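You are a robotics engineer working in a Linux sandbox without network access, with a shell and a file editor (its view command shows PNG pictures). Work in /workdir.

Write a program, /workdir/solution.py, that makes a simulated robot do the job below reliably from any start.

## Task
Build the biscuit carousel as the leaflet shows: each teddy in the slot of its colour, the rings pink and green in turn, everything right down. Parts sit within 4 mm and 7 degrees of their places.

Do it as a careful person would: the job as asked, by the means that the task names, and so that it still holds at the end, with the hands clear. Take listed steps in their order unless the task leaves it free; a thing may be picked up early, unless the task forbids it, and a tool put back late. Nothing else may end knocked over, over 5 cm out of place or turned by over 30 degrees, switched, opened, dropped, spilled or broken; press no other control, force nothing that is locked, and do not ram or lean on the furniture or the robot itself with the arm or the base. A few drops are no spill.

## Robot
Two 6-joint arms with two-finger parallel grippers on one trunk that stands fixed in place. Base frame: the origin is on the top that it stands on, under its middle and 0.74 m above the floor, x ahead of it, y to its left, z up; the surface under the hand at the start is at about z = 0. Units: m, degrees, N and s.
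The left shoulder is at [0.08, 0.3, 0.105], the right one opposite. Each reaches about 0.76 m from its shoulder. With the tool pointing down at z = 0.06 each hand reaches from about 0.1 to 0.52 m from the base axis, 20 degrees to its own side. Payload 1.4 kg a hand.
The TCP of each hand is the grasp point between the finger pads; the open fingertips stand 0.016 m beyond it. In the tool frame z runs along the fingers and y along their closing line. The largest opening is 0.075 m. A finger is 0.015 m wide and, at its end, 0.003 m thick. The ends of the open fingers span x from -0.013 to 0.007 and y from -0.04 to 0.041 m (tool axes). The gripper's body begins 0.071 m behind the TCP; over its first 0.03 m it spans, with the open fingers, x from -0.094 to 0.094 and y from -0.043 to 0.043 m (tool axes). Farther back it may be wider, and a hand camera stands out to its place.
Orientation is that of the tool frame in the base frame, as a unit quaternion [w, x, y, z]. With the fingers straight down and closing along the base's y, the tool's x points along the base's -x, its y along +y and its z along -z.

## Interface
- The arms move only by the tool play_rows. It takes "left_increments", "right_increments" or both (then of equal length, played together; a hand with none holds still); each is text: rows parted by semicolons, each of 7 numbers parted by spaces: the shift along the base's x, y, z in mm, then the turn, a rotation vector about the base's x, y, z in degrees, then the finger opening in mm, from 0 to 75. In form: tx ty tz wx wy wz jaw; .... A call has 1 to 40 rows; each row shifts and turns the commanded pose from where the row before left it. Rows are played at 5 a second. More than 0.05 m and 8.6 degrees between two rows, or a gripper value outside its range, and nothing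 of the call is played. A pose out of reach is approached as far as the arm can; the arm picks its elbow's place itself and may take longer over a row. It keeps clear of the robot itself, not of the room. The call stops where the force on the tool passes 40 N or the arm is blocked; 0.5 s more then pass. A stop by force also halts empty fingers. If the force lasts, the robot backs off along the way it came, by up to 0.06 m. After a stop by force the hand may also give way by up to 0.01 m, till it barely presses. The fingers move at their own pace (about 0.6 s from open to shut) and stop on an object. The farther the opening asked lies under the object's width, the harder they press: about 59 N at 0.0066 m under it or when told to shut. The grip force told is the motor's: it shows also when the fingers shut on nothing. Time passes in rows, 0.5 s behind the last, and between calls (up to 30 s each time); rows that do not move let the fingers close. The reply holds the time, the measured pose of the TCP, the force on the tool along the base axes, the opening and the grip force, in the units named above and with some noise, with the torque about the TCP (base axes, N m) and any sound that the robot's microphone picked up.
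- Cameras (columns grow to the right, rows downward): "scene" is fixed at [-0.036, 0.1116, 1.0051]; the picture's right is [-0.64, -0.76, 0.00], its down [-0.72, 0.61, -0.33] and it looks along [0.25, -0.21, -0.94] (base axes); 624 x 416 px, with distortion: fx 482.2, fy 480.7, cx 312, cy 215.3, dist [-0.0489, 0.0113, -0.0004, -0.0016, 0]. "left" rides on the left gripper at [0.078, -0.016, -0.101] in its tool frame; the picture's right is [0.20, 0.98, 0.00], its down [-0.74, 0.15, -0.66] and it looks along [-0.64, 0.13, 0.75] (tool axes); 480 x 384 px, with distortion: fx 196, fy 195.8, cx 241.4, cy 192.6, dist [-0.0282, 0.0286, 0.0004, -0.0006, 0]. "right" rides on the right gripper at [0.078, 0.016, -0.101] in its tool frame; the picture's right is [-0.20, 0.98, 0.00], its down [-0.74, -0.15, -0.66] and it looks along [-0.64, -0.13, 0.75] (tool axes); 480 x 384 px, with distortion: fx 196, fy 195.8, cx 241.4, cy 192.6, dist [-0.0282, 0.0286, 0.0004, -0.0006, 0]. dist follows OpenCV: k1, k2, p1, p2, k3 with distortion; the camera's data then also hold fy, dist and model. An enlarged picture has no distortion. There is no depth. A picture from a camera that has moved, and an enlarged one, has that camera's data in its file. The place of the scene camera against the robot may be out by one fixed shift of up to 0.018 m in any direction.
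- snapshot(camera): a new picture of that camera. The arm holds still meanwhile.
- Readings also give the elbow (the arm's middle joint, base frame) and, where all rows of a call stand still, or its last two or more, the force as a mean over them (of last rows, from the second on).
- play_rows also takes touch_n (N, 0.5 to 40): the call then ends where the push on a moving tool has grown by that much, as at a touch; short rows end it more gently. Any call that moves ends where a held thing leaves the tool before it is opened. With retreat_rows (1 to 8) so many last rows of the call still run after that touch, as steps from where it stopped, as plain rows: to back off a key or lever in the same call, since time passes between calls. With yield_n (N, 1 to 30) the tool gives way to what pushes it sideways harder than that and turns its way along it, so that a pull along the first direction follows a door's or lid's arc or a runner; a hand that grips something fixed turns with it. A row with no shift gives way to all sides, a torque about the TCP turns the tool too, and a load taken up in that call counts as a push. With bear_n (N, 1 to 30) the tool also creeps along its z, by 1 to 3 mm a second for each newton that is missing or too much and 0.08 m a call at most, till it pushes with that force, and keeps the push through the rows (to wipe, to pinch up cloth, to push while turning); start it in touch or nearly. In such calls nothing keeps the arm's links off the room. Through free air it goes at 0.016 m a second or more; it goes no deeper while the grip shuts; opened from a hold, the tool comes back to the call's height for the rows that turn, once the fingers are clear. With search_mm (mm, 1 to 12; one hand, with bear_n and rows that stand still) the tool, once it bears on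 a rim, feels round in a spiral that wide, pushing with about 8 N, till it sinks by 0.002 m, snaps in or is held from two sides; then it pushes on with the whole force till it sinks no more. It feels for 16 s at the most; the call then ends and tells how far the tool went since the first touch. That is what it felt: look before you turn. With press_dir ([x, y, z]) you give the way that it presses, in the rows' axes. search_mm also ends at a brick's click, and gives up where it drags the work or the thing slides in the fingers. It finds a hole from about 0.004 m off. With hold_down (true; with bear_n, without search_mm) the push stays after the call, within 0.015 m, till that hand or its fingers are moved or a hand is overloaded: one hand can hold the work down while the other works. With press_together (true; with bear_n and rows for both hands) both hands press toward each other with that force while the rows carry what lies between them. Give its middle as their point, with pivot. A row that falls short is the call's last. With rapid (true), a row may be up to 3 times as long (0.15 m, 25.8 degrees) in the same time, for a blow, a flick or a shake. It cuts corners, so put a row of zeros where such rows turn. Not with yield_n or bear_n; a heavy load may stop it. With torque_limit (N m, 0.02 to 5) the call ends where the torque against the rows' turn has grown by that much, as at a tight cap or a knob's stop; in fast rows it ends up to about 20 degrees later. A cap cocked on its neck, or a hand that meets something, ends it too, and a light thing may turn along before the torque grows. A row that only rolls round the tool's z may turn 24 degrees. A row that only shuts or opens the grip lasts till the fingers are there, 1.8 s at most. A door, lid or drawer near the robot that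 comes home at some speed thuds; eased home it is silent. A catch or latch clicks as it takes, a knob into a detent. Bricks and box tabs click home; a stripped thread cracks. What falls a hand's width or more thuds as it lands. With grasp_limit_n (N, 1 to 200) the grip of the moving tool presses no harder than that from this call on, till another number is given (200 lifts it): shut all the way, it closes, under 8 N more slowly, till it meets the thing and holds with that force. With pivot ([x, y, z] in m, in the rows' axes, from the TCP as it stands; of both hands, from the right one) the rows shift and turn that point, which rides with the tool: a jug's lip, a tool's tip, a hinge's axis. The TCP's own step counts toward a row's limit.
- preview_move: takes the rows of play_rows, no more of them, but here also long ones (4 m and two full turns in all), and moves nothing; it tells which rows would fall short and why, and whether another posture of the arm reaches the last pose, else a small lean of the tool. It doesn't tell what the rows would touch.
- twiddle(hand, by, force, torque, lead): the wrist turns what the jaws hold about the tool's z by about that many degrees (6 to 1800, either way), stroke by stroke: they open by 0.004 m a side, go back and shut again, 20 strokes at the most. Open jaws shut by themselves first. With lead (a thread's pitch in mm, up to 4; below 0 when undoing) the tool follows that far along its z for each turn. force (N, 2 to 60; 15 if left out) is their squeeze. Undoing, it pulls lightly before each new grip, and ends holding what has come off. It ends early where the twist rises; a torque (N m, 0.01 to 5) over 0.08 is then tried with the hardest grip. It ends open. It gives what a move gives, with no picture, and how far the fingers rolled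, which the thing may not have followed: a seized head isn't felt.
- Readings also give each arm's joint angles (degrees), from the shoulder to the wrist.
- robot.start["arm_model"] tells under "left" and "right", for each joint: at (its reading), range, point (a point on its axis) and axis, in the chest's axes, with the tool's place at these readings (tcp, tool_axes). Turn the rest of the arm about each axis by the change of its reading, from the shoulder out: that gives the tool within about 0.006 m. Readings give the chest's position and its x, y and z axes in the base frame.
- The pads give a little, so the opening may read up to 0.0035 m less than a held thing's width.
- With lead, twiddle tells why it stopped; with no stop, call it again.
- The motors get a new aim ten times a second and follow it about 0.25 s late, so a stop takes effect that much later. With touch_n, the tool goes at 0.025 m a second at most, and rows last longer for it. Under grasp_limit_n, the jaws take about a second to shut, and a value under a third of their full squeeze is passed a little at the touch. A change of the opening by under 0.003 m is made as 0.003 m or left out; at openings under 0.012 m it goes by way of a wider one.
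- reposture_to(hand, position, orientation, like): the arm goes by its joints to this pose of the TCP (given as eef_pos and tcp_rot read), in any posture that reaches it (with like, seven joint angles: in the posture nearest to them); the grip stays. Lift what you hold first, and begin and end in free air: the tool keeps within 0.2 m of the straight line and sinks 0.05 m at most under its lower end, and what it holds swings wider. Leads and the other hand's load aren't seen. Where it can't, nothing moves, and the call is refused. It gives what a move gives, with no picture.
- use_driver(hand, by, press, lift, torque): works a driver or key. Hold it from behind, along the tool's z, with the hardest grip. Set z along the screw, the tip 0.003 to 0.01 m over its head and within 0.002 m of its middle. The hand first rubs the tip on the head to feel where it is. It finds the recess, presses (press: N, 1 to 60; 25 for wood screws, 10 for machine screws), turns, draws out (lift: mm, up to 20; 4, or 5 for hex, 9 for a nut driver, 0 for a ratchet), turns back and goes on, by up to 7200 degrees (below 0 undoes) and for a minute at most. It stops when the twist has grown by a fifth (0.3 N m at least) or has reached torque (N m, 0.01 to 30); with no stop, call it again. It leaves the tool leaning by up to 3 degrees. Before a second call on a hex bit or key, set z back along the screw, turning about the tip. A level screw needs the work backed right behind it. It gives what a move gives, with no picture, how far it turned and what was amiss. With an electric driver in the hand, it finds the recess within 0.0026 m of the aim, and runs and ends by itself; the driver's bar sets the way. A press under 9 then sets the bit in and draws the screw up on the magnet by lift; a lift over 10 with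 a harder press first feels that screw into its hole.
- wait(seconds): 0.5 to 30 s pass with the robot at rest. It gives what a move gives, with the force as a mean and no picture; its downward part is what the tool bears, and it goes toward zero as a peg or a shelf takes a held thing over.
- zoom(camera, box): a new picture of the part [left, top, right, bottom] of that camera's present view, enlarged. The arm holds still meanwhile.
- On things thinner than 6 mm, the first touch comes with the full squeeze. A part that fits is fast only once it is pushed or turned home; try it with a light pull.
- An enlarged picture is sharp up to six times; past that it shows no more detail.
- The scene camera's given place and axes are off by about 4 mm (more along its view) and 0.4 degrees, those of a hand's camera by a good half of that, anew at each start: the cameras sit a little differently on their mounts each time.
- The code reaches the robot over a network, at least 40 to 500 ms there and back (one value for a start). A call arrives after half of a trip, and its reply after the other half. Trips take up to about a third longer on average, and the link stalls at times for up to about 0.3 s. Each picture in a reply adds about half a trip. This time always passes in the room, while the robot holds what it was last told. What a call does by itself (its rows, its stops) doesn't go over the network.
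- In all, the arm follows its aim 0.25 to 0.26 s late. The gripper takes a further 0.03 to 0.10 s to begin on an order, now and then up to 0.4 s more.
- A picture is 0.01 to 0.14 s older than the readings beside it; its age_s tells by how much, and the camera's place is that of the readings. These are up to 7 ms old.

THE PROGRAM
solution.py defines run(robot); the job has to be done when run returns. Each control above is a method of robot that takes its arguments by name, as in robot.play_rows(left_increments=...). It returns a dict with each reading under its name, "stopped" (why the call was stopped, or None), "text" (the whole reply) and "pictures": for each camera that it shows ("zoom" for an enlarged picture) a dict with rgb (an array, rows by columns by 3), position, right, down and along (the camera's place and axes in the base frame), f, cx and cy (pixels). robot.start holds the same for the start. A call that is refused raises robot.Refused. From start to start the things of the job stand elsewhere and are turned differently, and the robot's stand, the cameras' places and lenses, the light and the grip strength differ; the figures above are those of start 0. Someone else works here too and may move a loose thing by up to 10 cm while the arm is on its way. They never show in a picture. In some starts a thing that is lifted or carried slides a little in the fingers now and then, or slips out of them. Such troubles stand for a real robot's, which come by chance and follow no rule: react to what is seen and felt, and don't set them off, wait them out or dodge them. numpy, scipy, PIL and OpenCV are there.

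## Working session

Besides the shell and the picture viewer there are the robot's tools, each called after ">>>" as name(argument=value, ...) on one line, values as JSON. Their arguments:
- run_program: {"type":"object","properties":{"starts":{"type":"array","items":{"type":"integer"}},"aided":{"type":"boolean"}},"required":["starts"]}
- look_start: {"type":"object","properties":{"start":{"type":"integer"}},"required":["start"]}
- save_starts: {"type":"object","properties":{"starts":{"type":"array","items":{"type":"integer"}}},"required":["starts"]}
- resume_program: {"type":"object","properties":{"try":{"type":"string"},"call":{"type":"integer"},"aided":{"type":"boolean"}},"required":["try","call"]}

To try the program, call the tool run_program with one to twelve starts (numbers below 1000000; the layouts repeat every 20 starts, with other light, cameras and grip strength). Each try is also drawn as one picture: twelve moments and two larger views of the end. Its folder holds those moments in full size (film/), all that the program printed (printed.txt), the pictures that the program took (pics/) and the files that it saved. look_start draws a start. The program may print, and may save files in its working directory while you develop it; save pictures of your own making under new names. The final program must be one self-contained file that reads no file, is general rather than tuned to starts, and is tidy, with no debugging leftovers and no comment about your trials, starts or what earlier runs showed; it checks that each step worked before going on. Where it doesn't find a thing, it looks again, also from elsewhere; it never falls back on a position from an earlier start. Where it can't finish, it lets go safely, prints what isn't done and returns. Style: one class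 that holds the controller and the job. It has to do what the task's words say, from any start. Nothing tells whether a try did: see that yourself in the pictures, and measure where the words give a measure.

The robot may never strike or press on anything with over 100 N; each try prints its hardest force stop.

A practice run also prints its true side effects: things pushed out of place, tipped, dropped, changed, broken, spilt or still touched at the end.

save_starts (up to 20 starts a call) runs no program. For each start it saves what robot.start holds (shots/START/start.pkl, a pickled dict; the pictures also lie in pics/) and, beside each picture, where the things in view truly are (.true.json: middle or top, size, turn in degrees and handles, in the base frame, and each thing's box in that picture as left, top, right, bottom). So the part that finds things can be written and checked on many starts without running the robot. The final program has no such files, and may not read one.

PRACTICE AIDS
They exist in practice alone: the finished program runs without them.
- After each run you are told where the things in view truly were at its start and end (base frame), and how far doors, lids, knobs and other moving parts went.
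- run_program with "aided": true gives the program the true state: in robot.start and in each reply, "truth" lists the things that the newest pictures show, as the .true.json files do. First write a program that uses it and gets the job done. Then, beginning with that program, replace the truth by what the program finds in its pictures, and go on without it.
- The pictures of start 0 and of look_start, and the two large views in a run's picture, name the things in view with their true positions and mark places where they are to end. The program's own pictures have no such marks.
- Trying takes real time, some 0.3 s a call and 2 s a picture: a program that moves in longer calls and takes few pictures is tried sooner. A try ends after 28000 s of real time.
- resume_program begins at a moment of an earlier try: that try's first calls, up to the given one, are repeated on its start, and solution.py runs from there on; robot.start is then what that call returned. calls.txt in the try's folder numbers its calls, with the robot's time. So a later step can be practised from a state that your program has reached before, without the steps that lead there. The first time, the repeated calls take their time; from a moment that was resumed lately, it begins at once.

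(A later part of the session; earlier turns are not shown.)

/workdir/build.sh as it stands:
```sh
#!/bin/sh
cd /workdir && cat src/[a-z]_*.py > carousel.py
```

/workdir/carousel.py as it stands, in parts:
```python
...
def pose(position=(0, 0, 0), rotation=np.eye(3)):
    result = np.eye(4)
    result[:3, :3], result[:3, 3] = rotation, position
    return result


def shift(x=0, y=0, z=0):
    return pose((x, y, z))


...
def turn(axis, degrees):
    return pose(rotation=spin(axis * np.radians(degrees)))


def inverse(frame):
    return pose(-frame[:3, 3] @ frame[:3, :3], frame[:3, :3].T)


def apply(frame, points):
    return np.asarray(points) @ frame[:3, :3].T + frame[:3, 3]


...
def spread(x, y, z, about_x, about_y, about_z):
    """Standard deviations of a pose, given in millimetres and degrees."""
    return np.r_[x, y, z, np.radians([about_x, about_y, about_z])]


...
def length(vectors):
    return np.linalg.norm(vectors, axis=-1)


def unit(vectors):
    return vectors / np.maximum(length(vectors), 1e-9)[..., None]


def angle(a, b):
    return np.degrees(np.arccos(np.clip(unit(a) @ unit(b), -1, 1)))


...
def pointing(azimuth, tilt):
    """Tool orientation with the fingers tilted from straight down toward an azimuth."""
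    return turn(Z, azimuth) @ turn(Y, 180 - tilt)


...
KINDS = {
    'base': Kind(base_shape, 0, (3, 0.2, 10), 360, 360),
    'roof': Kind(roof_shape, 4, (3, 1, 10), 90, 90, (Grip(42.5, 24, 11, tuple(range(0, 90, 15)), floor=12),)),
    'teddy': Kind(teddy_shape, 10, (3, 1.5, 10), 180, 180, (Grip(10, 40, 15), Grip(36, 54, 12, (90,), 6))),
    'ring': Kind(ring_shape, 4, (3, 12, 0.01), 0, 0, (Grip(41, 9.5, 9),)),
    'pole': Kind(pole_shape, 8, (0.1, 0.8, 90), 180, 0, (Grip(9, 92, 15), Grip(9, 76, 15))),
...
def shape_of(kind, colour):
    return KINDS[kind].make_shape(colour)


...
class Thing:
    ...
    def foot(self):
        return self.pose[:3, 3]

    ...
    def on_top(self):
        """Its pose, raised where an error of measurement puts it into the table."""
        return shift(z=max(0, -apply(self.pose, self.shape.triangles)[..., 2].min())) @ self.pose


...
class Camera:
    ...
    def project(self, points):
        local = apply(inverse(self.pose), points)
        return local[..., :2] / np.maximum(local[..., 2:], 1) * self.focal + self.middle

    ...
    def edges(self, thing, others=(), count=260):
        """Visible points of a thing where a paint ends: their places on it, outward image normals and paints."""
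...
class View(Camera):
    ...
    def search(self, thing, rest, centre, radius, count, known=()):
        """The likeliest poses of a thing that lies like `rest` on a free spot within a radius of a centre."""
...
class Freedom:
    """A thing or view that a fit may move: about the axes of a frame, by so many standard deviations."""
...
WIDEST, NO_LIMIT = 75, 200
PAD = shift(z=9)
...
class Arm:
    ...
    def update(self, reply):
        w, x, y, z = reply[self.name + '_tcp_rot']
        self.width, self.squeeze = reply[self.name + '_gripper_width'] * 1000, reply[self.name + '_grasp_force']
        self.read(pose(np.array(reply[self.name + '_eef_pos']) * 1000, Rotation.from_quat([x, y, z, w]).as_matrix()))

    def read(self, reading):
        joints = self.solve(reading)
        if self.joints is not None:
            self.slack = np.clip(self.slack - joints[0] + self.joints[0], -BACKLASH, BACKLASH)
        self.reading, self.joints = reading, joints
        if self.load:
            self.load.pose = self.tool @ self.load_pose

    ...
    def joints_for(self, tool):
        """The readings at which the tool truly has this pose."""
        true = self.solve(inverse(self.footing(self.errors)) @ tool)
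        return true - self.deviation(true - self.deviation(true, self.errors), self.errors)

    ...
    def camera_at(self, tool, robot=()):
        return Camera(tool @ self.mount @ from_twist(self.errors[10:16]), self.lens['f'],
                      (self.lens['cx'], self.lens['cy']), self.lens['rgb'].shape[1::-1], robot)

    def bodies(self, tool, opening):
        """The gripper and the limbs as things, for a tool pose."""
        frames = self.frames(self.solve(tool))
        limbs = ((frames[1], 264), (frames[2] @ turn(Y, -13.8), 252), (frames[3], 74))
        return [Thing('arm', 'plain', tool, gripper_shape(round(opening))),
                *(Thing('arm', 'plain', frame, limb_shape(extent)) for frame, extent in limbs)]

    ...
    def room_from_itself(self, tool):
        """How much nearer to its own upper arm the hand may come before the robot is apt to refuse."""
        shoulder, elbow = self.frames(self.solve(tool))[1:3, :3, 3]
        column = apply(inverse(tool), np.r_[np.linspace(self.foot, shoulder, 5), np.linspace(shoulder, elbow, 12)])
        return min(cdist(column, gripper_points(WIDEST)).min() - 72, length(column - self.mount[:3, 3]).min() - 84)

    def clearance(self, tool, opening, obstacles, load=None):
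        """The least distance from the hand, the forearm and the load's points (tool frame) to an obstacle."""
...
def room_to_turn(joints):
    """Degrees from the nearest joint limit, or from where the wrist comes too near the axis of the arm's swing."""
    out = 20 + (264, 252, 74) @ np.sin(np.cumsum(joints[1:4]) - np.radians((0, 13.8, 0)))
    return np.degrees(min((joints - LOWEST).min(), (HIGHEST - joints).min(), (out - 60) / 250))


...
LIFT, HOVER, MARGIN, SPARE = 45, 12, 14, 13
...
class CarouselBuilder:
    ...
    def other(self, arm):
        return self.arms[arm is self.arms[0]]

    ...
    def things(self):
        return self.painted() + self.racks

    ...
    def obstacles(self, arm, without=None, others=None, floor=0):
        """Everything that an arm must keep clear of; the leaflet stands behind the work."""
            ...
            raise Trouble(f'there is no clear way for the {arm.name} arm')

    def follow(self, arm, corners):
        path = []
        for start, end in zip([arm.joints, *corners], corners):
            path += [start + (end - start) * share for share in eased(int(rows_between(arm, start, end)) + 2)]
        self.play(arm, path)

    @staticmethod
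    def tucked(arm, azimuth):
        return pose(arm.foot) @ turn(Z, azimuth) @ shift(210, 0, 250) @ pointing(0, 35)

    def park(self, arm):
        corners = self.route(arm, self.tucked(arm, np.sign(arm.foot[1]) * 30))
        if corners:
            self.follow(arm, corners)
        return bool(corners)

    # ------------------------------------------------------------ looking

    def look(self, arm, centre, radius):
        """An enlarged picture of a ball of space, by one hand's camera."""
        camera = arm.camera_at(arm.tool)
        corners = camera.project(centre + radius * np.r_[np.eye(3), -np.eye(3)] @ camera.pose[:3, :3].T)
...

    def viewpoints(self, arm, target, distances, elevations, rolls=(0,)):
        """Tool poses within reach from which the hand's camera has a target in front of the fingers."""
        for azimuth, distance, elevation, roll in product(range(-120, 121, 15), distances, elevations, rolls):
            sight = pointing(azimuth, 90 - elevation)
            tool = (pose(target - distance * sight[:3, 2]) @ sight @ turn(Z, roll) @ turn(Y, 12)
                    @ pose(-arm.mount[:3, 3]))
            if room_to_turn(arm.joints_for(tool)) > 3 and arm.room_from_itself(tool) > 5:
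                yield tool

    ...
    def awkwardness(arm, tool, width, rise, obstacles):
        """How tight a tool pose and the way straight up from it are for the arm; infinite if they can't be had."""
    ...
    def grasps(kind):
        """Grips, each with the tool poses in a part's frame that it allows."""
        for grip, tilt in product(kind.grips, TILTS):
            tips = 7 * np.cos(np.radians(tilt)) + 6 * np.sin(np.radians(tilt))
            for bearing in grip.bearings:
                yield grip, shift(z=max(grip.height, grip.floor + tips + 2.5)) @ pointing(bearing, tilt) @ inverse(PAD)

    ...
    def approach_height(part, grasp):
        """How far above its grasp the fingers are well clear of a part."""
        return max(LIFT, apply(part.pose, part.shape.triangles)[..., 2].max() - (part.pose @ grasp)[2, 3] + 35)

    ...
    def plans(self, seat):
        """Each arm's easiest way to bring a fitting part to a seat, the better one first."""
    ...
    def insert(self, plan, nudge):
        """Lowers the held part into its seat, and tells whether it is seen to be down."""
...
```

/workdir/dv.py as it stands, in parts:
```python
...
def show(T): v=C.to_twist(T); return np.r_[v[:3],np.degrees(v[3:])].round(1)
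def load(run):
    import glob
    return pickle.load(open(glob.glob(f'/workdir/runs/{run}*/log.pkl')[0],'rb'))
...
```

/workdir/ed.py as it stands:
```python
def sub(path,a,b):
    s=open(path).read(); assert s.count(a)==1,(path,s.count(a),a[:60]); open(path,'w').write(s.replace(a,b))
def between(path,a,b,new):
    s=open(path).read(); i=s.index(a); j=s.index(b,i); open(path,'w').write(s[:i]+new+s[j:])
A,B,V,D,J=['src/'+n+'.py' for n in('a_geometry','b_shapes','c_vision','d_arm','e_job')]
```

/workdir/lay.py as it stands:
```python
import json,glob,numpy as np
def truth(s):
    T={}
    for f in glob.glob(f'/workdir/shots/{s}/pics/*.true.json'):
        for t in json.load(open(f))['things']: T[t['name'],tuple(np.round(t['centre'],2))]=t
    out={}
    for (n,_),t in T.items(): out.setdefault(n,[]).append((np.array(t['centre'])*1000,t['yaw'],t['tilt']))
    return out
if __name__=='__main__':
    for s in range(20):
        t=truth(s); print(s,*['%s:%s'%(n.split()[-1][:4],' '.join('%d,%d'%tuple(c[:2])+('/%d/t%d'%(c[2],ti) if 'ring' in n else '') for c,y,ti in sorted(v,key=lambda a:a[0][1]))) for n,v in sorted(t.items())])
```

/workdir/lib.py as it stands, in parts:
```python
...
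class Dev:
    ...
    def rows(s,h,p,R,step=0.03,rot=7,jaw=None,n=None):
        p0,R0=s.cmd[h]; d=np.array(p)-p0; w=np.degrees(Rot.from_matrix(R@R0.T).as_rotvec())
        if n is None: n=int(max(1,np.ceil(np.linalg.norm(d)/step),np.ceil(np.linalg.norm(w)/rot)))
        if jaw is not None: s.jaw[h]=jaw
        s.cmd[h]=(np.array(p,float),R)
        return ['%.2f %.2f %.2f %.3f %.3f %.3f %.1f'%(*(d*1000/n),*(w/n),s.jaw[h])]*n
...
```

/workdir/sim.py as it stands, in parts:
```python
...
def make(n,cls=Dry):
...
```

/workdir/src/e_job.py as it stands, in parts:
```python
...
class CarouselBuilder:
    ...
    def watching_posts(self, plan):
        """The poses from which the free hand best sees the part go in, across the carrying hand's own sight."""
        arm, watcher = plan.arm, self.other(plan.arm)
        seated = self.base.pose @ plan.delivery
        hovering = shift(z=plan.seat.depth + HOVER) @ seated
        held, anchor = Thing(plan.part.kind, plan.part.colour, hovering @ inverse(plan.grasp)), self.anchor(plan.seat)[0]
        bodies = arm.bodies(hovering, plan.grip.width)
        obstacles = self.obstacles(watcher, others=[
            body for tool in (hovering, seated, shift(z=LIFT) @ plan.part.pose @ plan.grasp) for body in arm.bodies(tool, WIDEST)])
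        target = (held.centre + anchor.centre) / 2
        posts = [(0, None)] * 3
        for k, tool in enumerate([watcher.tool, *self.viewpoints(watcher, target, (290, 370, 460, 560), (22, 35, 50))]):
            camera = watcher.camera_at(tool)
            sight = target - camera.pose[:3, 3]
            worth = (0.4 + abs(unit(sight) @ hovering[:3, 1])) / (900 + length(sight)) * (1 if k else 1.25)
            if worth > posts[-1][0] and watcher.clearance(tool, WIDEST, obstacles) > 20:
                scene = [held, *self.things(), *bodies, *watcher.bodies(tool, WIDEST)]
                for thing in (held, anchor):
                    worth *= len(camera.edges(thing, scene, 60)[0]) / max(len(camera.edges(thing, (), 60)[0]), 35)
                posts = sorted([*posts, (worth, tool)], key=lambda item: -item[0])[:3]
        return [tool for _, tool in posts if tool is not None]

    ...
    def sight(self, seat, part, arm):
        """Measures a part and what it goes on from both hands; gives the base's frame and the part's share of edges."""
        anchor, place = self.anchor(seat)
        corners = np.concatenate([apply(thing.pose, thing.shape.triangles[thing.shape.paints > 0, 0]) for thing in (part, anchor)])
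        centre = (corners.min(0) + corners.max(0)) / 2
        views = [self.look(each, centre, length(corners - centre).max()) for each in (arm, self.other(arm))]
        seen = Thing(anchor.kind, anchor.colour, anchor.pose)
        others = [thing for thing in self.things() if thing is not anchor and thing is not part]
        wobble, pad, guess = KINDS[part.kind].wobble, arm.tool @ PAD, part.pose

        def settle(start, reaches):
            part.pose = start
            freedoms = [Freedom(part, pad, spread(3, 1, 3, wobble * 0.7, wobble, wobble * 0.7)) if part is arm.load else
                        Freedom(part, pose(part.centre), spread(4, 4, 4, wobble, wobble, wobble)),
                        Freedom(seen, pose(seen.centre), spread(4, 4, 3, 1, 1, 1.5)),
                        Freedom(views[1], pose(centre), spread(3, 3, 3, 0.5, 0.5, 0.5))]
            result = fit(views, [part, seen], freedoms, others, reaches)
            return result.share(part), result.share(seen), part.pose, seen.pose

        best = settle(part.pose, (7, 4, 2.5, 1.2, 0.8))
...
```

```bash
cd /workdir && export OMP_NUM_THREADS=1 OPENBLAS_NUM_THREADS=1 && cat > st.py <<'E'
"""load a checkpoint for offline planning"""
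from harness import *
def state(run,n,cls=C.CarouselBuilder):
    st=pickle.load(open(glob.glob('/workdir/runs/%s*/state_%d.pkl'%(run,n))[0],'rb')); st.pop('start0'); s=cls.__new__(cls); s.__dict__.update(st)
    for t in s.things():
        if t.kind!='fixture': t.shape=shape_of(t.kind,t.colour)
    return s
E
cat > /tmp/d1.py <<'E'
import sys; sys.path.insert(0,'/workdir')
from st import *
s=state('034_start0',316)
print(show(s.base.pose))
for p in s.loose: print(p,p.foot.round())
seat=[x for x in s.seats if str(x)=='green teddy'][0]
print('seat',show(s.base.pose@seat.pose))
for plan in s.plans(seat):
    arm=plan.arm; w=s.other(arm); seated=s.base.pose@plan.delivery
    print(arm.name,plan.cost,seated[:3,3].round(),seated[:3,2].round(2),seated[:3,1].round(2),np.degrees(arm.joints_for(seated)).round())
    hovering=shift(z=seat.depth+HOVER)@seated
    held=Thing('teddy','green',hovering@inverse(plan.grasp)); target=(held.centre+s.base.centre)/2
    for name,tools in dict(hov=[hovering,seated],pick=[shift(z=LIFT)@plan.part.pose@plan.grasp]).items():
        ob=s.obstacles(w,others=[b for t in tools for b in arm.bodies(t,WIDEST)])
        V=list(s.viewpoints(w,target,(290,370,460,560),(22,35,50)))
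        cl=np.array([w.clearance(t,WIDEST,ob) for t in V]); print(name,len(V),np.sort(cl)[::-1][:12].round())
E
python3 /tmp/d1.py
```

```text
[ 342.9 -109.6    0.     0.     0.     1.3]
yellow teddy [356. 183.   7.]
pink teddy [354. 123.   8.]
green teddy [355. 244.   8.]
red pole [422. 251.   8.]
red pole [427. 200.   8.]
red pole [429. 149.   8.]
red pole [424. 102.   8.]
pink heart [414.  62.  12.]
pink roof [ 348. -347.    4.]
pale meringue [ 225. -425.    4.]
pale meringue [ 218. -273.    5.]
pale meringue [ 219. -323.    5.]
seat [ 344.3 -167.6   14.     0.     0.     1.3]
left 16.846110272702525 [ 338. -168.   60.] [ 0.71  0.02 -0.71] [-0.02  1.    0.  ] [-67.  53.  46.  61. -39. -58.]
hov 14 [ -3. -23. -25. -33. -45. -47. -53. -54. -59. -60. -61. -61.]
pick 14 [129. 125. 122. 119. 115. 111.  99.  97.  91.  90.  80.  78.]
```

```bash
cd /workdir && sed -n 166,196p runs/034_start0*/dev.txt | cut -c1-230
```

```text
[316 t600] PLAN green teddy left cost 17 tilt 45 width 10 short 0 posts 0
[320 t608]  locate v122 teddy like 0.71 [352.7 243.1  40.6] moved [-1.   2.6  0.9  0.3 -0.3  0.3] TRUE [351. 245.  42.] yaw -90.0 tilt 0
[322 t612]  locate v123 teddy like 0.74 [349.9 243.4  41.9] moved [ 0.2  2.4  1.2 -0.6  0.2 -0.2] TRUE [351. 245.  42.] yaw -90.0 tilt 0
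[325 t615]  locate v124 teddy like 0.68 [349.9 243.4  41.9] moved [-0.1  0.   0.1 -0.1  0.1 -0.2] TRUE [351. 245.  42.] yaw -90.0 tilt 0
[327 t618]  held width 9.0 force 23.2 steps 1
[333 t641]  sight v125 teddy 0.75/132 0.76/100; part [-2.4  0.6  4.2  0.  -1.9  0.3] base [-3.4  1.  -2.   0.4 -0.   0.2] TRUE [ 345. -167.   78.] yaw 1.0 tilt 0
[333 t641]    above [10.5 -0.2 30.4]
     g[-8.9  0.  -9. ] miss [-0.6  1.8 -2.3] Fz 0.8 sq 22.6
[336 t643]  sight v127 teddy 0.83/133 0.73/108; part [-0.2 -0.1  1.3 -0.1 -0.4  0.1] base [-3.7  1.1 -2.   0.4  0.2  0.3] TRUE [ 335. -166.   66.] yaw 1.0 tilt 2
[336 t643]    above [ 0.8  1.7 18. ]
     g[-0.7 -0.8  0.1] miss [-1.2 -0.1 -3. ] Fz 0.8 sq 22.7
     g[0.9 0.5 2.9] miss [ 0.7 -0.3  2.5] Fz 0.6 sq 23.2
     T[-0.5  0.  -9.5] miss [ 1.8 -0.4  0.9] Fz 0.6 sq 22.2
     T[-1.6  0.4 -5.3] miss [ 1.7 -1.6  5.6] Fz 3.3 sq 22.6
     T[ -2.5   2.3 -10. ] miss [ 2.6 -3.   8.7] Fz 5.1 sq 22.6
[343 t650]  sight v129 teddy 0.79/136 0.70/115; part [ 0.5 -0.3 -0.1  0.3 -0.9  0.2] base [-3.9  1.  -3.2  0.4  0.1  0.2] TRUE [ 335. -169.   59.] yaw 1.0 tilt 1
[343 t650]    above [ 1.6 -1.6 11.7]
[346 t653]  sight v131 teddy 0.79/133 0.73/113; part [ 0.   0.2  1.5 -0.3  0.4 -0.1] base [-3.9  0.7 -2.2  0.4  0.1  0.3] TRUE [ 333. -170.   71.] yaw 1.0 tilt 2
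[346 t653]    above [-0.1 -2.4 22.5]
     g[ 0.7  2.  -1.3] miss [-0.6 -0.   0.9] Fz 1.0 sq 22.7
[349 t654]  sight v133 teddy 0.85/133 0.74/112; part [ 0.3  0.5  0.3 -0.2  0.5 -0.4] base [-3.4  1.2 -1.8  0.3 -0.   0.2] TRUE [ 332. -168.   70.] yaw 1.0 tilt 3
[349 t654]    above [-1.3 -0.1 21. ]
     g[ 0.3  2.3 -3.1] miss [ 1.1  1.8 -4.2] Fz 1.1 sq 22.4
     g[-1.3 -1.1  4.1] miss [3. 0. 3.] Fz 0.6 sq 22.4
     g[-2.5 -0.3 -2.9] miss [-1.3  0.8 -2.3] Fz -1.0 sq 22.7
     g[ 1.3 -0.7  2.3] miss [-1.8  0.9 -4.2] Fz -2.0 sq 23.1
     T[ 1.6 -0.4 -2.9] miss [2.6 0.8 0.9] Fz 0.2 sq 22.6
     T[-2.4 -0.8 -5.4] miss [ 3.  -0.5  3.8] Fz 5.1 sq 22.9
     T[-4.8  0.8 -8.2] miss [ 4.8 -1.8  9. ] Fz 3.8 sq 22.6
[358 t664]  sight v135 teddy 0.80/133 0.70/116; part [ 0.4  0.  -0.5  0.2 -0.3  0.3] base [-4.3  1.1 -2.4  0.3  0.1  0.3] TRUE [ 335. -166.   59.] yaw 1.0 tilt 2
[358 t664]    above [ 2.2  1.1 11.6]
```

```bash
cd /workdir && export OMP_NUM_THREADS=1 OPENBLAS_NUM_THREADS=1 && cat > /tmp/e1.py <<'E'
import sys; sys.path.insert(0,'/workdir')
from ed import *
sub(J,'''    def viewpoints(self, arm, target, distances, elevations, rolls=(0,)):
        """Tool poses within reach from which the hand's camera has a target in front of the fingers."""
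        for azimuth, distance, elevation, roll in product(range(-120, 121, 15), distances, elevations, rolls):
            sight = pointing(azimuth, 90 - elevation)
            tool = (pose(target - distance * sight[:3, 2]) @ sight @ turn(Z, roll) @ turn(Y, 12)
                    @ pose(-arm.mount[:3, 3]))
''','''    @staticmethod
    def viewpoints(arm, target, distances, elevations, rolls=(0,), sides=(0,)):
        """Tool poses within reach from which the hand's camera has a target past the fingers, or that far to a side."""
        for side, azimuth, distance, elevation, roll in product(sides, range(-120, 121, 15), distances, elevations, rolls):
            sight = pointing(azimuth, 90 - elevation)
            tool = (pose(target - distance * sight[:3, 2]) @ sight @ turn(Z, roll) @ turn(X, side) @ turn(Y, 12)
                    @ pose(-arm.mount[:3, 3]))
''')
E
python3 /tmp/e1.py && ./build.sh && cat > /tmp/d1.py <<'E'
import sys; sys.path.insert(0,'/workdir')
from st import *
s=state('034_start0',316)
seat=[x for x in s.seats if str(x)=='green teddy'][0]
for plan in s.plans(seat):
    arm=plan.arm; w=s.other(arm); seated=s.base.pose@plan.delivery
    hovering=shift(z=seat.depth+HOVER)@seated
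    held=Thing('teddy','green',hovering@inverse(plan.grasp)); target=(held.centre+s.base.centre)/2
    ob=s.obstacles(w,others=[b for t in [hovering,seated] for b in arm.bodies(t,WIDEST)])
    for side in (0,-15,15,-25,25,-35,35):
        V=list(s.viewpoints(w,target,(290,370,460,560),(22,35,50),sides=(side,)))
        cl=np.array([w.clearance(t,WIDEST,ob) for t in V]); print(side,len(V),np.sort(cl)[::-1][:12].round())
        if len(V):
            t=V[cl.argmax()]; c=w.camera_at(t); print('   ',c.pose[:3,3].round(),c.project(target).round(),np.degrees(w.joints_for(t)).round())
E
python3 /tmp/d1.py
```

```text
0 14 [ -3. -23. -25. -33. -45. -47. -53. -54. -59. -60. -61. -61.]
    [ 209. -371.  178.] [251.  81.] [-21. -23. 118.  72. -57. -78.]
-15 19 [  8.  -5. -14. -20. -34. -44. -47. -60. -60. -60. -61. -61.]
    [  81. -290.  282.] [194.  95.] [  9. -41. 104.  81. -30. -24.]
15 19 [ 48.  16.   7.   5.  -3.  -9. -12. -14. -21. -22. -22. -26.]
    [ 192. -401.  282.] [313.  67.] [-22. -21.  94.  82. -39. -68.]
-25 26 [ 23. -14. -24. -25. -31. -38. -42. -46. -51. -54. -58. -58.]
    [   1. -139.  208.] [154. 104.] [103. -35. 118.  74.  52.  69.]
25 24 [87. 84. 59. 59. 54. 27. 26. 15. 15. 11.  9.  5.]
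    [ 255. -470.  208.] [362.  55.] [-39.  -6.  98.  79. -59. -94.]
-35 34 [ 13.   0. -17. -24. -25. -25. -26. -34. -44. -49. -53. -54.]
    [   1. -139.  208.] [110. 114.] [101. -41. 123.  58.  47.  53.]
35 31 [99. 97. 72. 70. 67. 64. 54. 53. 53. 39. 38. 27.]
    [ 255. -470.  208.] [425.  41.] [-39. -12. 104.  62. -58. -78.]
```

```bash
cd /workdir && export OMP_NUM_THREADS=1 OPENBLAS_NUM_THREADS=1 && cat > /tmp/e1.py <<'E'
import sys; sys.path.insert(0,'/workdir')
from ed import *
between(J,'''        posts = [(0, None)] * 3
''','''        return [tool for _, tool in posts if tool is not None]''','''        sights = [(tool, target - apply(tool, watcher.mount[:3, 3])) for tool in (
            watcher.tool, *self.viewpoints(watcher, target, (290, 370, 460, 560), (22, 35, 50), sides=(0, -25, 25)))]
        hopes = [((0.4 + abs(unit(sight) @ hovering[:3, 1])) / (900 + length(sight)) * (1 if k else 1.25), tool)
                 for k, (tool, sight) in enumerate(sights)]
        posts = [(0, None)] * 3
        for worth, tool in sorted(hopes, key=first, reverse=True):
            if worth > posts[-1][0] and watcher.clearance(tool, WIDEST, obstacles) > 20:
                camera = watcher.camera_at(tool)
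                scene = [held, *self.things(), *bodies, *watcher.bodies(tool, WIDEST)]
                for thing in (held, anchor):
                    worth *= len(camera.edges(thing, scene, 60)[0]) / max(len(camera.edges(thing, (), 60)[0]), 35)
                posts = sorted([*posts, (worth, tool)], key=first, reverse=True)[:3]
''')
sub(J,'''        wobble, pad, guess = KINDS[part.kind].wobble, arm.tool @ PAD, part.pose
''','''        wobble, pad, guess = KINDS[part.kind].wobble, arm.tool @ PAD, part.pose
        # A hand's own camera is a poor judge of how far off its load is.
        leeway = 3 if len(views[1].edges(part, [seen, *others, *views[1].robot], 60)[0]) > 10 else 0.3
''')
sub(J,'''            freedoms = [Freedom(part, pad, spread(3, 1, 3, wobble * 0.7, wobble, wobble * 0.7)) if part is arm.load else
                        Freedom(part, pose(part.centre), spread(4, 4, 4, wobble, wobble, wobble)),
''','''            freedoms = [Freedom(part, pad @ turn(Y, -38), spread(3, 1, leeway, wobble * 0.7, wobble, wobble * 0.7))
                        if part is arm.load else Freedom(part, pose(part.centre), spread(4, 4, 4, wobble, wobble, wobble)),
''')
E
cat ed.py; python3 /tmp/e1.py && ./build.sh && grep -n "return \[tool for _, tool in posts" -B3 -A2 src/e_job.py
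cat > /tmp/d2.py <<'E'
import sys; sys.path.insert(0,'/workdir')
from sim import *
import lay
for n in range(20):
    t=lay.truth(n); print(n,'base',t['carousel base'][0][0][:2].round(),'rings',[tuple(c.round().astype(int).tolist()) for c,_,_ in t['ring biscuit']])
for n in (1,3,13):
    d=make(n); print(n,[(p.colour,p.foot.round()) for p in d.loose if p.kind=='ring'])
E
python3 /tmp/d2.py
```

```text
def sub(path,a,b):
    s=open(path).read(); assert s.count(a)==1,(path,s.count(a),a[:60]); open(path,'w').write(s.replace(a,b))
def between(path,a,b,new):
    s=open(path).read(); i=s.index(a); j=s.index(b,i); open(path,'w').write(s[:i]+new+s[j:])
A,B,V,D,J=['src/'+n+'.py' for n in('a_geometry','b_shapes','c_vision','d_arm','e_job')]
526-                for thing in (held, anchor):
527-                    worth *= len(camera.edges(thing, scene, 60)[0]) / max(len(camera.edges(thing, (), 60)[0]), 35)
528-                posts = sorted([*posts, (worth, tool)], key=first, reverse=True)[:3]
529:        return [tool for _, tool in posts if tool is not None]
530-
531-    def take_post(self, watcher, posts):
0 base [ 342. -109.] rings [(239, 288, 14), (281, 155, 16), (279, 61, 16), (69, 151, 8)]
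1 base [ 368. -104.] rings [(295, 272, 16), (331, 155, 16), (331, 73, 16), (174, 253, 8), (241, 100, 16)]
2 base [ 352. -260.] rings [(342, 89, 16), (332, -3, 16), (311, -104, 16)]
3 base [ 301. -105.] rings [(291, 270, 16), (277, 160, 16), (261, 45, 16), (188, 207, 16), (149, 54, 8)]
4 base [364. -54.] rings [(315, 315, 16), (331, 205, 16), (331, 123, 16)]
5 base [352.   8.] rings [(331, 337, 16), (331, 255, 16), (331, 173, 16)]
6 base [358. -52.] rings [(331, 287, 16), (331, 205, 16), (333, 101, 16)]
7 base [ 307. -137.] rings [(349, 301, 8), (281, 105, 16), (281, 23, 16), (136, 179, 8), (183, 44, 15)]
8 base [349.  44.] rings [(280, 385, 16), (282, 303, 16), (273, 197, 16), (218, 342, 16)]
9 base [ 283. -158.] rings [(281, 187, 16), (281, 105, 16), (281, 23, 16), (201, 142, 16), (100, 18, 8)]
10 base [380. -56.] rings [(332, 389, 8), (331, 205, 16), (331, 123, 16)]
11 base [ 330. -104.] rings [(331, 237, 16), (331, 155, 16), (331, 73, 16)]
12 base [ 318. -112.] rings [(240, 247, 16), (281, 155, 16), (281, 73, 16), (154, 189, 8)]
13 base [ 313. -108.] rings [(263, 325, 8), (281, 155, 16), (293, 39, 16), (150, 225, 8)]
14 base [350. -50.] rings [(283, 328, 16), (331, 205, 16), (331, 123, 16), (241, 247, 16)]
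15 base [385. -67.] rings [(291, 367, 8), (331, 205, 16), (331, 123, 16), (131, 147, 8)]
16 base [325. -10.] rings [(241, 366, 16), (281, 255, 16), (281, 173, 16)]
17 base [ 372. -251.] rings [(308, 134, 15), (331, 5, 16), (337, -107, 16)]
18 base [338. -58.] rings [(280, 369, 8), (329, 203, 16), (288, 104, 16)]
19 base [ 356. -257.] rings [(314, 116, 16), (331, 5, 16), (298, -107, 16)]
1 [('green', array([295., 272.,   8.])), ('pink', array([331., 155.,   8.])), ('pink', array([331.,  73.,   8.])), ('green', array([174., 253.,   0.])), ('pink', array([241., 100.,   8.]))]
3 [('green', array([291., 270.,   8.])), ('pink', array([277., 160.,   8.])), ('pink', array([261.,  45.,   8.])), ('pink', array([188., 207.,   8.])), ('green', array([149.,  54.,   0.]))]
13 [('pink', array([263., 325.,   0.])), ('green', array([281., 155.,   8.])), ('pink', array([293.,  39.,   8.])), ('green', array([150., 225.,   0.])), ('pink', array([144., 152.,   0.]))]
```

```bash
cd /workdir && export OMP_NUM_THREADS=1 OPENBLAS_NUM_THREADS=1 && cat > /tmp/d2.py <<'E'
import sys; sys.path.insert(0,'/workdir')
from sim import *
for n,xy in ((1,(174,253)),(13,(150,225))):
    d=make(n); part=min(d.loose,key=lambda p:length(p.foot[:2]-xy)); kind=KINDS['ring']
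    for arm in d.arms:
        ob=d.obstacles(arm,part,[],-100); rows=[]
        for grip,grasp in d.grasps(kind):
            for spun in kind.turns:
                tool=part.on_top@spun@grasp; top=shift(z=d.approach_height(part,spun@grasp))@tool; q=arm.joints_for(tool)
                rt=min(room_to_turn(q),room_to_turn(arm.joints_for(top))); 
                if rt<-3: continue
                rows.append((round(rt,1),round(min(arm.room_from_itself(tool),arm.room_from_itself(top)),1),round(float(arm.clearance(tool,54,ob)),1),round(angle(grasp[:3,2],-Z)),np.degrees(q).round(),d.awkwardness(arm,tool,41,45,ob)))
        rows.sort(key=lambda r:-min(r[0]-4,(r[1]+25)/3,r[2]+3)); print(n,arm.name,len(rows))
        for r in rows[:6]: print('   ',*r)
E
python3 /tmp/d2.py
```

```text
1 left 66
    14.6 -1.0 20.4 0 [-13. -20. 145.  54.   0. -28.] 4.515392223099166
    9.2 -12.1 18.2 12 [-20. -33. 151.  53.  -7. -35.] 16.828262072184984
    13.5 -14.0 8.8 0 [-35. -22. 146.  55.   1.  40.] 19.516703023666768
    13.6 -14.6 27.9 0 [ -9. -21. 146.  55.   0. -39.] 18.078147541977568
    9.4 -21.6 19.0 12 [-20. -33. 151.  54.  -9. -49.] 26.38310149330177
    15.3 -22.4 -0.1 0 [-16. -19. 145.  54.   0. -16.] 49.06446944163506
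1 right 24
    26.7 203.4 1.7 58 [ 66.  51.  67.  31. -53. -53.] inf
    37.2 226.4 -5.9 58 [ 68.  42.  86.   6. -43. -33.] inf
    51.0 238.6 -10.8 58 [ 71.  37.  96.  -8. -29. -19.] inf
    15.2 178.5 -14.4 45 [ 69.  56.  50.  50. -41. -57.] inf
    58.2 247.3 -21.4 58 [ 75.  34. 102. -15. -13.  -7.] inf
    37.8 203.3 -23.6 45 [ 71.  46.  69.  30. -33. -39.] inf
13 left 64
    13.4 -8.1 18.8 0 [-29. -22. 147.  55.   0. -29.] 11.870549393637994
    12.7 -17.9 1.1 0 [-52. -23. 147.  56.   1.  38.] 35.63181941671783
    8.4 -19.2 17.1 12 [-37. -35. 152.  54.  -7. -36.] 24.299784210278347
    12.4 -22.1 19.0 0 [-25. -23. 148.  56.   0. -40.] 26.175276640607034
    14.2 -22.9 -1.9 0 [-32. -20. 146.  55.   1. -17.] 64.17173348827626
    8.6 -27.2 4.7 12 [-41. -35. 151.  56.  10.  48.] inf
13 right 35
    27.4 208.9 4.3 58 [ 67.  42.  82.  22. -53. -51.] inf
    38.3 228.7 -3.1 58 [ 70.  35.  98.  -0. -42. -32.] inf
    37.1 195.0 -9.8 45 [ 71.  45.  70.  40. -41. -55.] inf
    52.4 238.7 -10.1 58 [ 73.  31. 107. -13. -27. -18.] inf
    18.8 170.5 -11.1 58 [ 67.  56.  55.  58. -59. -78.] inf
    9.0 161.6 -13.3 45 [ 70.  57.  47.  65. -45. -76.] inf
```

```bash
cd /workdir && for r in 5:306 10:358; do s=${r%:*}; l=${r#*:}; echo "== $s"; sed -n "$((l-9)),$((l+10))p" runs/034_start$s*/dev.txt | cut -c1-200; done
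```

```text
== 5
[470 t806]    above [-0.3  1.4 -0.6]
[474 t810]  sight v186 pole 0.78/341 0.76/162; part [ 0.4 -0.2 -0.1  1.2  0.2 14.9] base [ 0.2 -1.1 -0.5 -0.1 -0.   0. ] TRUE [308. -34.  67.] yaw -125.0 tilt 0
[474 t810]  INSPECT [0.9 1.3]
[474 t810] checkpoint
[474 t810] PLAN pink roof right cost 7 tilt 24 width 42 short 0 posts 3
[479 t823]  locate v188 roof like 0.91 [ 396.3 -236.8   28.7] moved [ 0.1  0.8 -0.9  0.2  0.  -0.1] 
[481 t827]  locate v189 roof like 0.92 [ 396.1 -236.5   29. ] moved [ 0.3  0.2  0.3 -0.1  0.   0. ] 
[484 t831]  locate v190 roof like 0.91 [ 396.3 -236.5   28.8] moved [ 0.  -0.2 -0.2  0.  -0.1 -0. ] 
[486 t836]  held width 42.6 force 7.3 steps 1
   STOPPED stopped in row 5 (right hand): the held thing left the tool; the commanded pose is now the measured one
Trying again: the right arm stopped: stopped in row 5 (right hand): the held thing left the tool; the commanded pose is now the measured one.
[488 t840] RECOVER [('left', 'None', 0.0, 74.7), ('right', 'pink roof', 0.1, 26.2)]
[495 t856] stock v191 roof 0.93 0.94 [ 390. -236.] e999;
[495 t856] PLAN pink roof right cost 7 tilt 24 width 42 short 0 posts 3
[499 t868]  locate v193 roof like 0.96 [ 389.8 -237.    28.8] moved [ 0.2 -1.2 -0.6  0.1  0.1 -0.4] 
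[501 t871]  locate v194 roof like 0.94 [ 389.9 -236.2   29.1] moved [ 0.   0.8  0.3 -0.1  0.  90.2] 
[504 t875]  locate v195 roof like 0.92 [ 389.7 -236.4   28.8] moved [-0.3  0.1 -0.3 -0.1  0.   0. ] 
[506 t880]  held width 42.1 force 10.4 steps 1
[510 t887]  sight v196 roof 0.89/377 0.75/75; part [ 0.2  0.6  0.6 -0.1 -0.8 -0.1] base [ 1.2 -1.7 -0.6 -0.5  0.   0. ] 
[510 t887]    above [ 0.3 -0.5 35.5]
== 10
[575 t1105]  sight v227 roof 0.80/370 0.81/70; part [ 0.3  0.1 -0.6  0.2  7.2 -0.1] base [ 1.4 -0.9 -0.8 -0.3  0.3 -0.1] 
[575 t1105]    above [-0.8 -1.2  1.9]
[579 t1110]  sight v229 roof 0.90/401 0.72/58; part [ 1.7 -0.8 -1.8 -0.   0.4 -0.1] base [ 1.7 -0.7 -1.2 -0.1  0.2  0.1] 
[579 t1110]  INSPECT [0.9 0.3]
[579 t1110] checkpoint
[579 t1110] PLAN pale meringue left cost 16 tilt 45 width 22 short 0 posts 2
[584 t1126]  locate v231 meringue like 0.84 [ 247.5 -218.5   14.4] moved [ 6.2 -1.9 -3.2  0.  -0.1 -0. ] TRUE [ 243. -220.   17.] yaw -88.0 tilt 0
[587 t1136]  locate v232 meringue like 0.79 [ 242.1 -217.6   15.6] moved [-5.4  0.9  1.2 -0.1 -0.1  0. ] TRUE [ 243. -220.   17.] yaw -88.0 tilt 0
[590 t1140]  locate v233 meringue like 0.62 [ 241.9 -217.8   14.8] moved [-0.2 -0.2 -0.8 -0.  -0.1 -0. ] TRUE [ 243. -220.   17.] yaw -88.0 tilt 0
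   STOPPED stopped in row 1 (left hand): the held thing left the tool; the commanded pose is now the measured one
Trying again: the left arm stopped: stopped in row 1 (left hand): the held thing left the tool; the commanded pose is now the measured one.
[596 t1148] RECOVER [('left', 'None', 2.9, 22.4), ('right', 'None', 0.1, 74.8)]
[604 t1166] PLAN pale meringue right cost 16 tilt 24 width 22 short 0 posts 3
[609 t1180]  locate v234 meringue like 0.88 [ 248.6 -370.    17.4] moved [-1.1  0.9  0.4  0.1 -0.  -0. ] TRUE [ 247. -370.   17.] yaw -88.0 tilt 0
[611 t1184]  locate v235 meringue like 0.90 [ 248.4 -370.6   17.7] moved [-0.2 -0.6  0.3 -0.1 -0.   0. ] TRUE [ 247. -370.   17.] yaw -88.0 tilt 0
[614 t1188]  locate v236 meringue like 0.84 [ 248.2 -370.5   17.9] moved [-0.2  0.1  0.2 -0.   0.   0. ] TRUE [ 247. -370.   17.] yaw -88.0 tilt 0
[620 t1197]  held width 23.1 force 3.4 steps 5
[624 t1205]  sight v237 meringue 0.94/104 0.90/286; part [ 0.1  0.6  0.2 -0.1 -0.8  0. ] base [ 2.5 -2.8 -1.6  0.   0.4 -0.5] TRUE [420. -95. 154.] yaw -12.0 tilt 1
[624 t1205]    above [ 0.7  3.  26.5]
     g[-0.2 -2.9 -9.4] miss [ 1.4 -0.9 -0.4] Fz 1.5 sq 3.2
```

```bash
cd /workdir && grep -l "left the tool" runs/*/dev.txt; grep -h "SOUND" runs/*/dev.txt | sort | uniq -c | sort -rn | head; for l in 136 245; do echo "== $l"; sed -n "$((l-5)),$((l+6))p" runs/034_start10*/dev.txt | cut -c1-200; done; sed -n "176,186p" runs/034_start5*/dev.txt | cut -c1-200
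```

```text
runs/030_start3/dev.txt
runs/031_start0/dev.txt
runs/031_start1/dev.txt
runs/031_start2/dev.txt
runs/031_start3/dev.txt
runs/031_start5/dev.txt
runs/031_start6/dev.txt
runs/031_start7/dev.txt
runs/031_start8/dev.txt
runs/032_start6/dev.txt
runs/034_start10/dev.txt
runs/034_start5/dev.txt
== 136
[260 t544] checkpoint
[260 t544] PLAN purple teddy left cost 17 tilt 35 width 10 short 0 posts 3
[265 t556]  locate v119 teddy like 0.63 [402.2 113.3  38.8] moved [ 0.6  3.8  0.8  0.1 -0.2  0.8] TRUE [401. 115.  42.] yaw -90.0 tilt 0
[267 t560]  locate v120 teddy like 0.48 [401.2 112.8  40.1] moved [-0.8  0.5  1.3 -0.9  0.5 -0.6] TRUE [401. 115.  42.] yaw -90.0 tilt 0
[270 t564]  locate v121 teddy like 0.38 [401.2 112.8  40.1] moved [0. 0. 0. 0. 0. 0.] TRUE [401. 115.  42.] yaw -90.0 tilt 0
Trying again: the purple teddy is not where it was.
[270 t564] RECOVER [('left', 'None', 0.1, 23.2), ('right', 'None', 0.1, 74.9)]
[279 t586] stock v122 teddy 0.85 0.67 [406. 115.] e7;
[279 t586] PLAN purple teddy right cost 18 tilt 35 width 10 short 0 posts 3
[284 t599]  locate v124 teddy like 0.70 [402.4 116.3  38.3] moved [ 1.7  4.1 -0.  -0.5  0.6 -0.6] TRUE [401. 115.  42.] yaw -90.0 tilt 0
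[286 t603]  locate v125 teddy like 0.72 [401.8 115.9  39. ] moved [-0.3  0.5  0.7 -0.1 -0.1  0. ] TRUE [401. 115.  42.] yaw -90.0 tilt 0
[289 t607]  locate v126 teddy like 0.61 [401.9 115.9  39.2] moved [-0.  -0.   0.2 -0.   0.  -0.3] TRUE [401. 115.  42.] yaw -90.0 tilt 0
== 245
     T[-4.3  3.6 -7.4] miss [ 4.7 -4.9  8. ] Fz 1.9 sq 12.1
[427 t849]  sight v175 pole 0.53/111 0.72/106; part [ 1.   0.9 -0.5 -3.7  1.6 -3.5] base [ 1.4 -1.1 -3.5 -0.  -0.2  0.2] TRUE [421. -96.  67.] yaw -138.0 tilt 1
[427 t849]    above [1.5 1.6 7.2]
[430 t852]  sight v177 pole 0.60/213 0.70/83; part [ -1.5  -0.   -3.8 -22.4  -1.1 -30.9] base [ 1.2 -0.8 -2.5  0.3  0.2  0.3] TRUE [420. -95.  93.] yaw -139.0 tilt 1
[430 t852]    above [-0.7  1.6 37. ]
Trying again: the red pole lies otherwise in the fingers than planned.
[430 t852] RECOVER [('left', 'red pole', 11.6, 8.1), ('right', 'None', 0.0, 75.0)]
[434 t863] PLAN red pole left cost 6 tilt 37 width 9 short 0 posts 3
[438 t872]  sight v179 pole 0.65/196 0.76/90; 0.65/195 0.78/89; part [ 6.1 -1.4  7.1 45.2  1.8 60.8] base [ 1.1 -0.6 -1.4  0.2  0.  -0.2] TRUE [419. -96.  90.] yaw -155.0 tilt 1
[438 t872]    above [-1.6  0.6 26.5]
     g[ 2.4 -1.2  0.5] miss [ 0.1 -0.3 -1. ] Fz -2.0 sq 12.1
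[441 t875]  sight v181 pole 0.66/200 0.73/88; part [ 0.6  0.2  0.1 -0.  -0.1  0.2] base [ 0.5 -0.1 -2.1  0.3  0.1 -0.3] TRUE [421. -97.  91.] yaw -155.0 tilt 1
     g[-1.4 -0.8 -3.9] miss [ 0.2 -0.1 -0.1] Fz 0.2 sq 10.4
     T[-0.1  0.1 -6.9] miss [-1.1  0.2 -0.3] Fz 0.2 sq 10.7
     T[ 1.1 -0.1 -4.2] miss [-0.1 -0.5  0.5] Fz 1.3 sq 10.0
     T[ 0.2  0.3 -5. ] miss [-0.2 -0.1  0.4] Fz 1.4 sq 10.4
     T[-0.1  0.2 -3.9] miss [ 0.9 -0.1  1.8] Fz 1.2 sq 10.5
[312 t563] MOVEBASE [-3.6  5.7  2.7  0.1 -0.2 -0.8] TRUE [350.   8.  65.] yaw -90.0 tilt 0
[312 t563]  sight v129 teddy 0.86/158 0.80/94; part [ 5.2 -1.  -2.8  0.3  0.8  1. ] base [ 0.   0.   2.7  0.1 -0.2  0. ] TRUE [350. -51.  47.] yaw 179.0 tilt 1
[312 t563]    above [ 1.8  2.  -1. ]
[316 t568] MOVEBASE [ 1.4 -4.8  0.1 -0.3  0.1  0.7] TRUE [350.   8.  65.] yaw -90.0 tilt 0
[316 t568]  sight v131 teddy 0.76/246 0.74/113; part [ 2.8 -3.8  0.4  0.3 -0.4  0.9] base [ 0.   0.   0.1 -0.3  0.1  0. ] TRUE [350. -51.  47.] yaw 179.0 tilt 1
[316 t568]  INSPECT [1.1 0.7]
```

```bash
cd /workdir && cat > /tmp/d3.py <<'E'
import glob,re
for f in sorted(glob.glob('/workdir/runs/*/dev.txt')):
    L=open(f).read().split('\n'); held=sum('held width' in l for l in L); ev=[]
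    for i,l in enumerate(L):
        if 'STOPPED' in l and 'left the tool' in l or 'is not in the fingers' in l:
            p=[x for x in L[:i] if 'PLAN' in x][-1].split('PLAN')[1].split()[1]
            prev=L[i-1].strip()[:44]; m=re.search(r'row (\d+)',l)
            ev.append('%s row%s after "%s"'%(p,m and m.group(1),prev.split(']')[-1].strip()[:26]))
    if held>3: print(f.split('/')[3],'grips',held,*ev[:4],sep=' | ')
E
python3 /tmp/d3.py
```

```text
Traceback (most recent call last):
  File "/tmp/d3.py", line 6, in <module>
    p=[x for x in L[:i] if 'PLAN' in x][-1].split('PLAN')[1].split()[1]
      ~~~~~~~~~~~~~~~~~~~~~~~~~~~~~~~~~^^^^
IndexError: list index out of range
```

```bash
cd /workdir && sed -i "s/p=\[x for x in L\[:i\] if 'PLAN' in x\]\[-1\]/p=(['PLAN ? ?']+[x for x in L[:i] if 'PLAN' in x])[-1]/" /tmp/d3.py && python3 /tmp/d3.py | cut -c1-260
```

```text
031_start2 | grips | 5 | ring row2 after "locate v71 ring like 0.90 " | ring row2 after "locate v76 ring like 0.92 " | ring row1 after "held width 37.7 force 19.0" | ring row6 after ""
031_start3 | grips | 5 | ring row2 after "locate v71 ring like 0.83 " | ring row2 after "locate v90 ring like 0.98 " | ring row2 after "STOPPED stopped in row 2 (" | ring row2 after "locate v96 ring like 0.94 "
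031_start5 | grips | 16 | ring row2 after "locate v70 ring like 0.86 " | ring row2 after "locate v108 ring like 0.99" | ring row2 after "locate v119 ring like 0.89" | teddy row1 after "held width 35.4 force 49.9"
031_start6 | grips | 12 | ring row1 after "held width 36.3 force 36.8" | ring row2 after "locate v70 ring like 0.88 " | ring row2 after "locate v103 ring like 0.99" | teddy row2 after "locate v167 teddy like 0.6"
031_start7 | grips | 12 | teddy row2 after "locate v139 teddy like 0.7" | teddy row2 after "locate v155 teddy like 0.6" | pole row2 after "locate v188 pole like 0.81"
031_start8 | grips | 18 | ring row2 after "locate v58 ring like 0.87 " | ring row2 after "locate v63 ring like 0.87 " | teddy row1 after "held width 8.4 force 50.8 " | teddy row2 after "locate v157 teddy like 0.7"
034_start0 | grips | 7
034_start10 | grips | 19 | meringue row1 after "locate v233 meringue like "
034_start2 | grips | 19
034_start5 | grips | 20 | roof row5 after "held width 42.6 force 7.3 "
034_start8 | grips | 19
```

```bash
cd /workdir && cat > /tmp/d3.py <<'E'
import sys; sys.path.insert(0,'/workdir')
from dv import *
for run,a,b,h in (('034_start10',590,598,'left'),('034_start5',484,489,'right')):
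    L=load(run)
    for i in range(a,b):
        e=L['log'][i]; r=e['r']
        if e['name']=='play_rows':
            rows=[v for k,v in e['kw'].items() if 'incr' in k][0].split(';')
            print(i+1,len(rows),rows[-1][-6:],r['time_s'],r[h+'_eef_pos'],r[h+'_gripper_width'],r[h+'_grasp_force'],(r['stopped'] or '')[:30])
E
python3 /tmp/d3.py
```

```text
591 3 35.700 1142.0 [0.2419, -0.2164, 0.0266] 0.0358 0.0 
592 1 24.200 1143.3 [0.2422, -0.2164, 0.026] 0.0238 0.1 
593 1 26.600 1144.3 [0.2425, -0.2168, 0.0259] 0.0267 0.0 
594 1 23.100 1145.3 [0.2423, -0.2169, 0.0259] 0.023 0.4 
595 1 25.800 1146.8 [0.2426, -0.2179, 0.0258] 0.0259 0.1 
596 1 22.300 1148.1 [0.2426, -0.218, 0.0258] 0.0224 2.9 stopped in row 1 (left hand): 
597 1 28.400 1149.2 [0.2434, -0.2182, 0.0263] 0.0284 0.1 
598 4 28.400 1150.9 [0.2433, -0.2175, 0.0461] 0.0284 0.0 
485 4 55.500 833.7 [0.3942, -0.2359, 0.0357] 0.056 0.0 
486 1  0.000 835.5 [0.3936, -0.2364, 0.0348] 0.0426 7.3 
487 7  0.000 837.7 [0.3914, -0.2407, 0.076] 0.0426 8.1 
488 19  0.000 840.1 [0.3618, -0.2455, 0.1548] 0.0262 0.1 stopped in row 5 (right hand):
489 1 75.000 841.0 [0.3616, -0.2447, 0.1547] 0.0142 0.1 
```

```bash
cd /workdir && export OMP_NUM_THREADS=1 OPENBLAS_NUM_THREADS=1 && sed -n 1,104p src/a_geometry.py | grep -n "^def \|^import\|^from\|^[A-Z]" | tr '\n' ';' | cut -c1-1500; echo; grep -n "def aligned" -A10 src/a_geometry.py; grep -n "def pointing" -A5 src/a_geometry.py; sed -n 1,22p src/b_shapes.py; grep -n "self.centre\|self.radius" src/b_shapes.py
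```

```text
3:Every part is known as a painted mesh and is located by fitting its edges to the hand cameras';7:from collections import Counter;8:from contextlib import suppress;9:from copy import copy;10:from dataclasses import dataclass, field;11:from functools import lru_cache;12:from itertools import product;14:import cv2;15:import numpy as np;16:from numpy.lib.stride_tricks import sliding_window_view;17:from scipy.optimize import least_squares;18:from scipy.sparse.csgraph import dijkstra;19:from scipy.spatial import ConvexHull;20:from scipy.spatial.distance import cdist;21:from scipy.spatial.transform import Rotation;25:X, Y, Z = np.eye(3);28:def pose(position=(0, 0, 0), rotation=np.eye(3)):;34:def shift(x=0, y=0, z=0):;38:def spin(vector):;42:def turn(axis, degrees):;46:def inverse(frame):;50:def apply(frame, points):;54:def from_twist(twist):;58:def to_twist(frame):;62:def spread(x, y, z, about_x, about_y, about_z):;67:def first(items):;71:def length(vectors):;75:def unit(vectors):;79:def angle(a, b):;83:def heading(vector):;87:def apart(a, b):;93:def aligned(frame, like, period):;100:def pointing(azimuth, tilt):;

93:def aligned(frame, like, period):
94-    """A frame turned about its z, by whole periods if it has one, to come nearest to another."""
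95-    between = frame[:3, :3].T @ like[:3, :3]
96-    yaw = heading((between[0, 0] + between[1, 1], between[1, 0] - between[0, 1]))
97-    return frame @ turn(Z, period * round(yaw / period) if period else yaw)
98-
99-
100-def pointing(azimuth, tilt):
101-    """Tool orientation with the fingers tilted from straight down toward an azimuth."""
102-    return turn(Z, azimuth) @ turn(Y, 180 - tilt)
103-
100:def pointing(azimuth, tilt):
101-    """Tool orientation with the fingers tilted from straight down toward an azimuth."""
102-    return turn(Z, azimuth) @ turn(Y, 180 - tilt)
103-
104-
# ---------------------------------------------------------------- painted meshes

PAINTS = ('plain', 'pink', 'green', 'purple', 'yellow', 'white', 'red', 'pale', 'biscuit')
PALE = PAINTS.index('pale')  # a white that is only a shade pinker than baking paper
SLOT_COLOURS = ('purple', 'yellow', 'pink', 'green')
DECK, DOWEL_TOP, SLOT_RADIUS, HOLE_RADIUS = 28, 131, 58, 60
RING_HEIGHT, POLE_LENGTH, STRIPE_PITCH, ROOF_PLATE, ROOF_HEIGHT = 16, 118, 19, 8, 50
TAB, STICK, POLE_DEPTH, STICK_DEPTH = 14, 30, 20, 16
UPRIGHT = turn(X, 90)


class Shape:
    """Painted triangles for the cameras, and blocks (centre, half sizes, corner radius) for the planner."""

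    def __init__(self, pieces, blocks=()):
        self.triangles = np.concatenate([triangles for triangles, _ in pieces])
        self.paints = np.concatenate([paints for _, paints in pieces])
        self.blocks = np.array(blocks, float).reshape(-1, 7)
        corners = self.triangles.reshape(-1, 3)
        self.centre = (corners.min(0) + corners.max(0)) / 2
        self.radius = length(corners - self.centre).max()
        a, b, c = self.triangles.transpose(1, 0, 2)
20:        self.centre = (corners.min(0) + corners.max(0)) / 2
21:        self.radius = length(corners - self.centre).max()
266:        self.axes, self.centres = frames[:, :3, :3].astype(np.float32), frames[:, None, :3, 3].astype(np.float32)
273:        beyond = abs((points.astype(np.float32) - self.centres) @ self.axes) - self.halves
```

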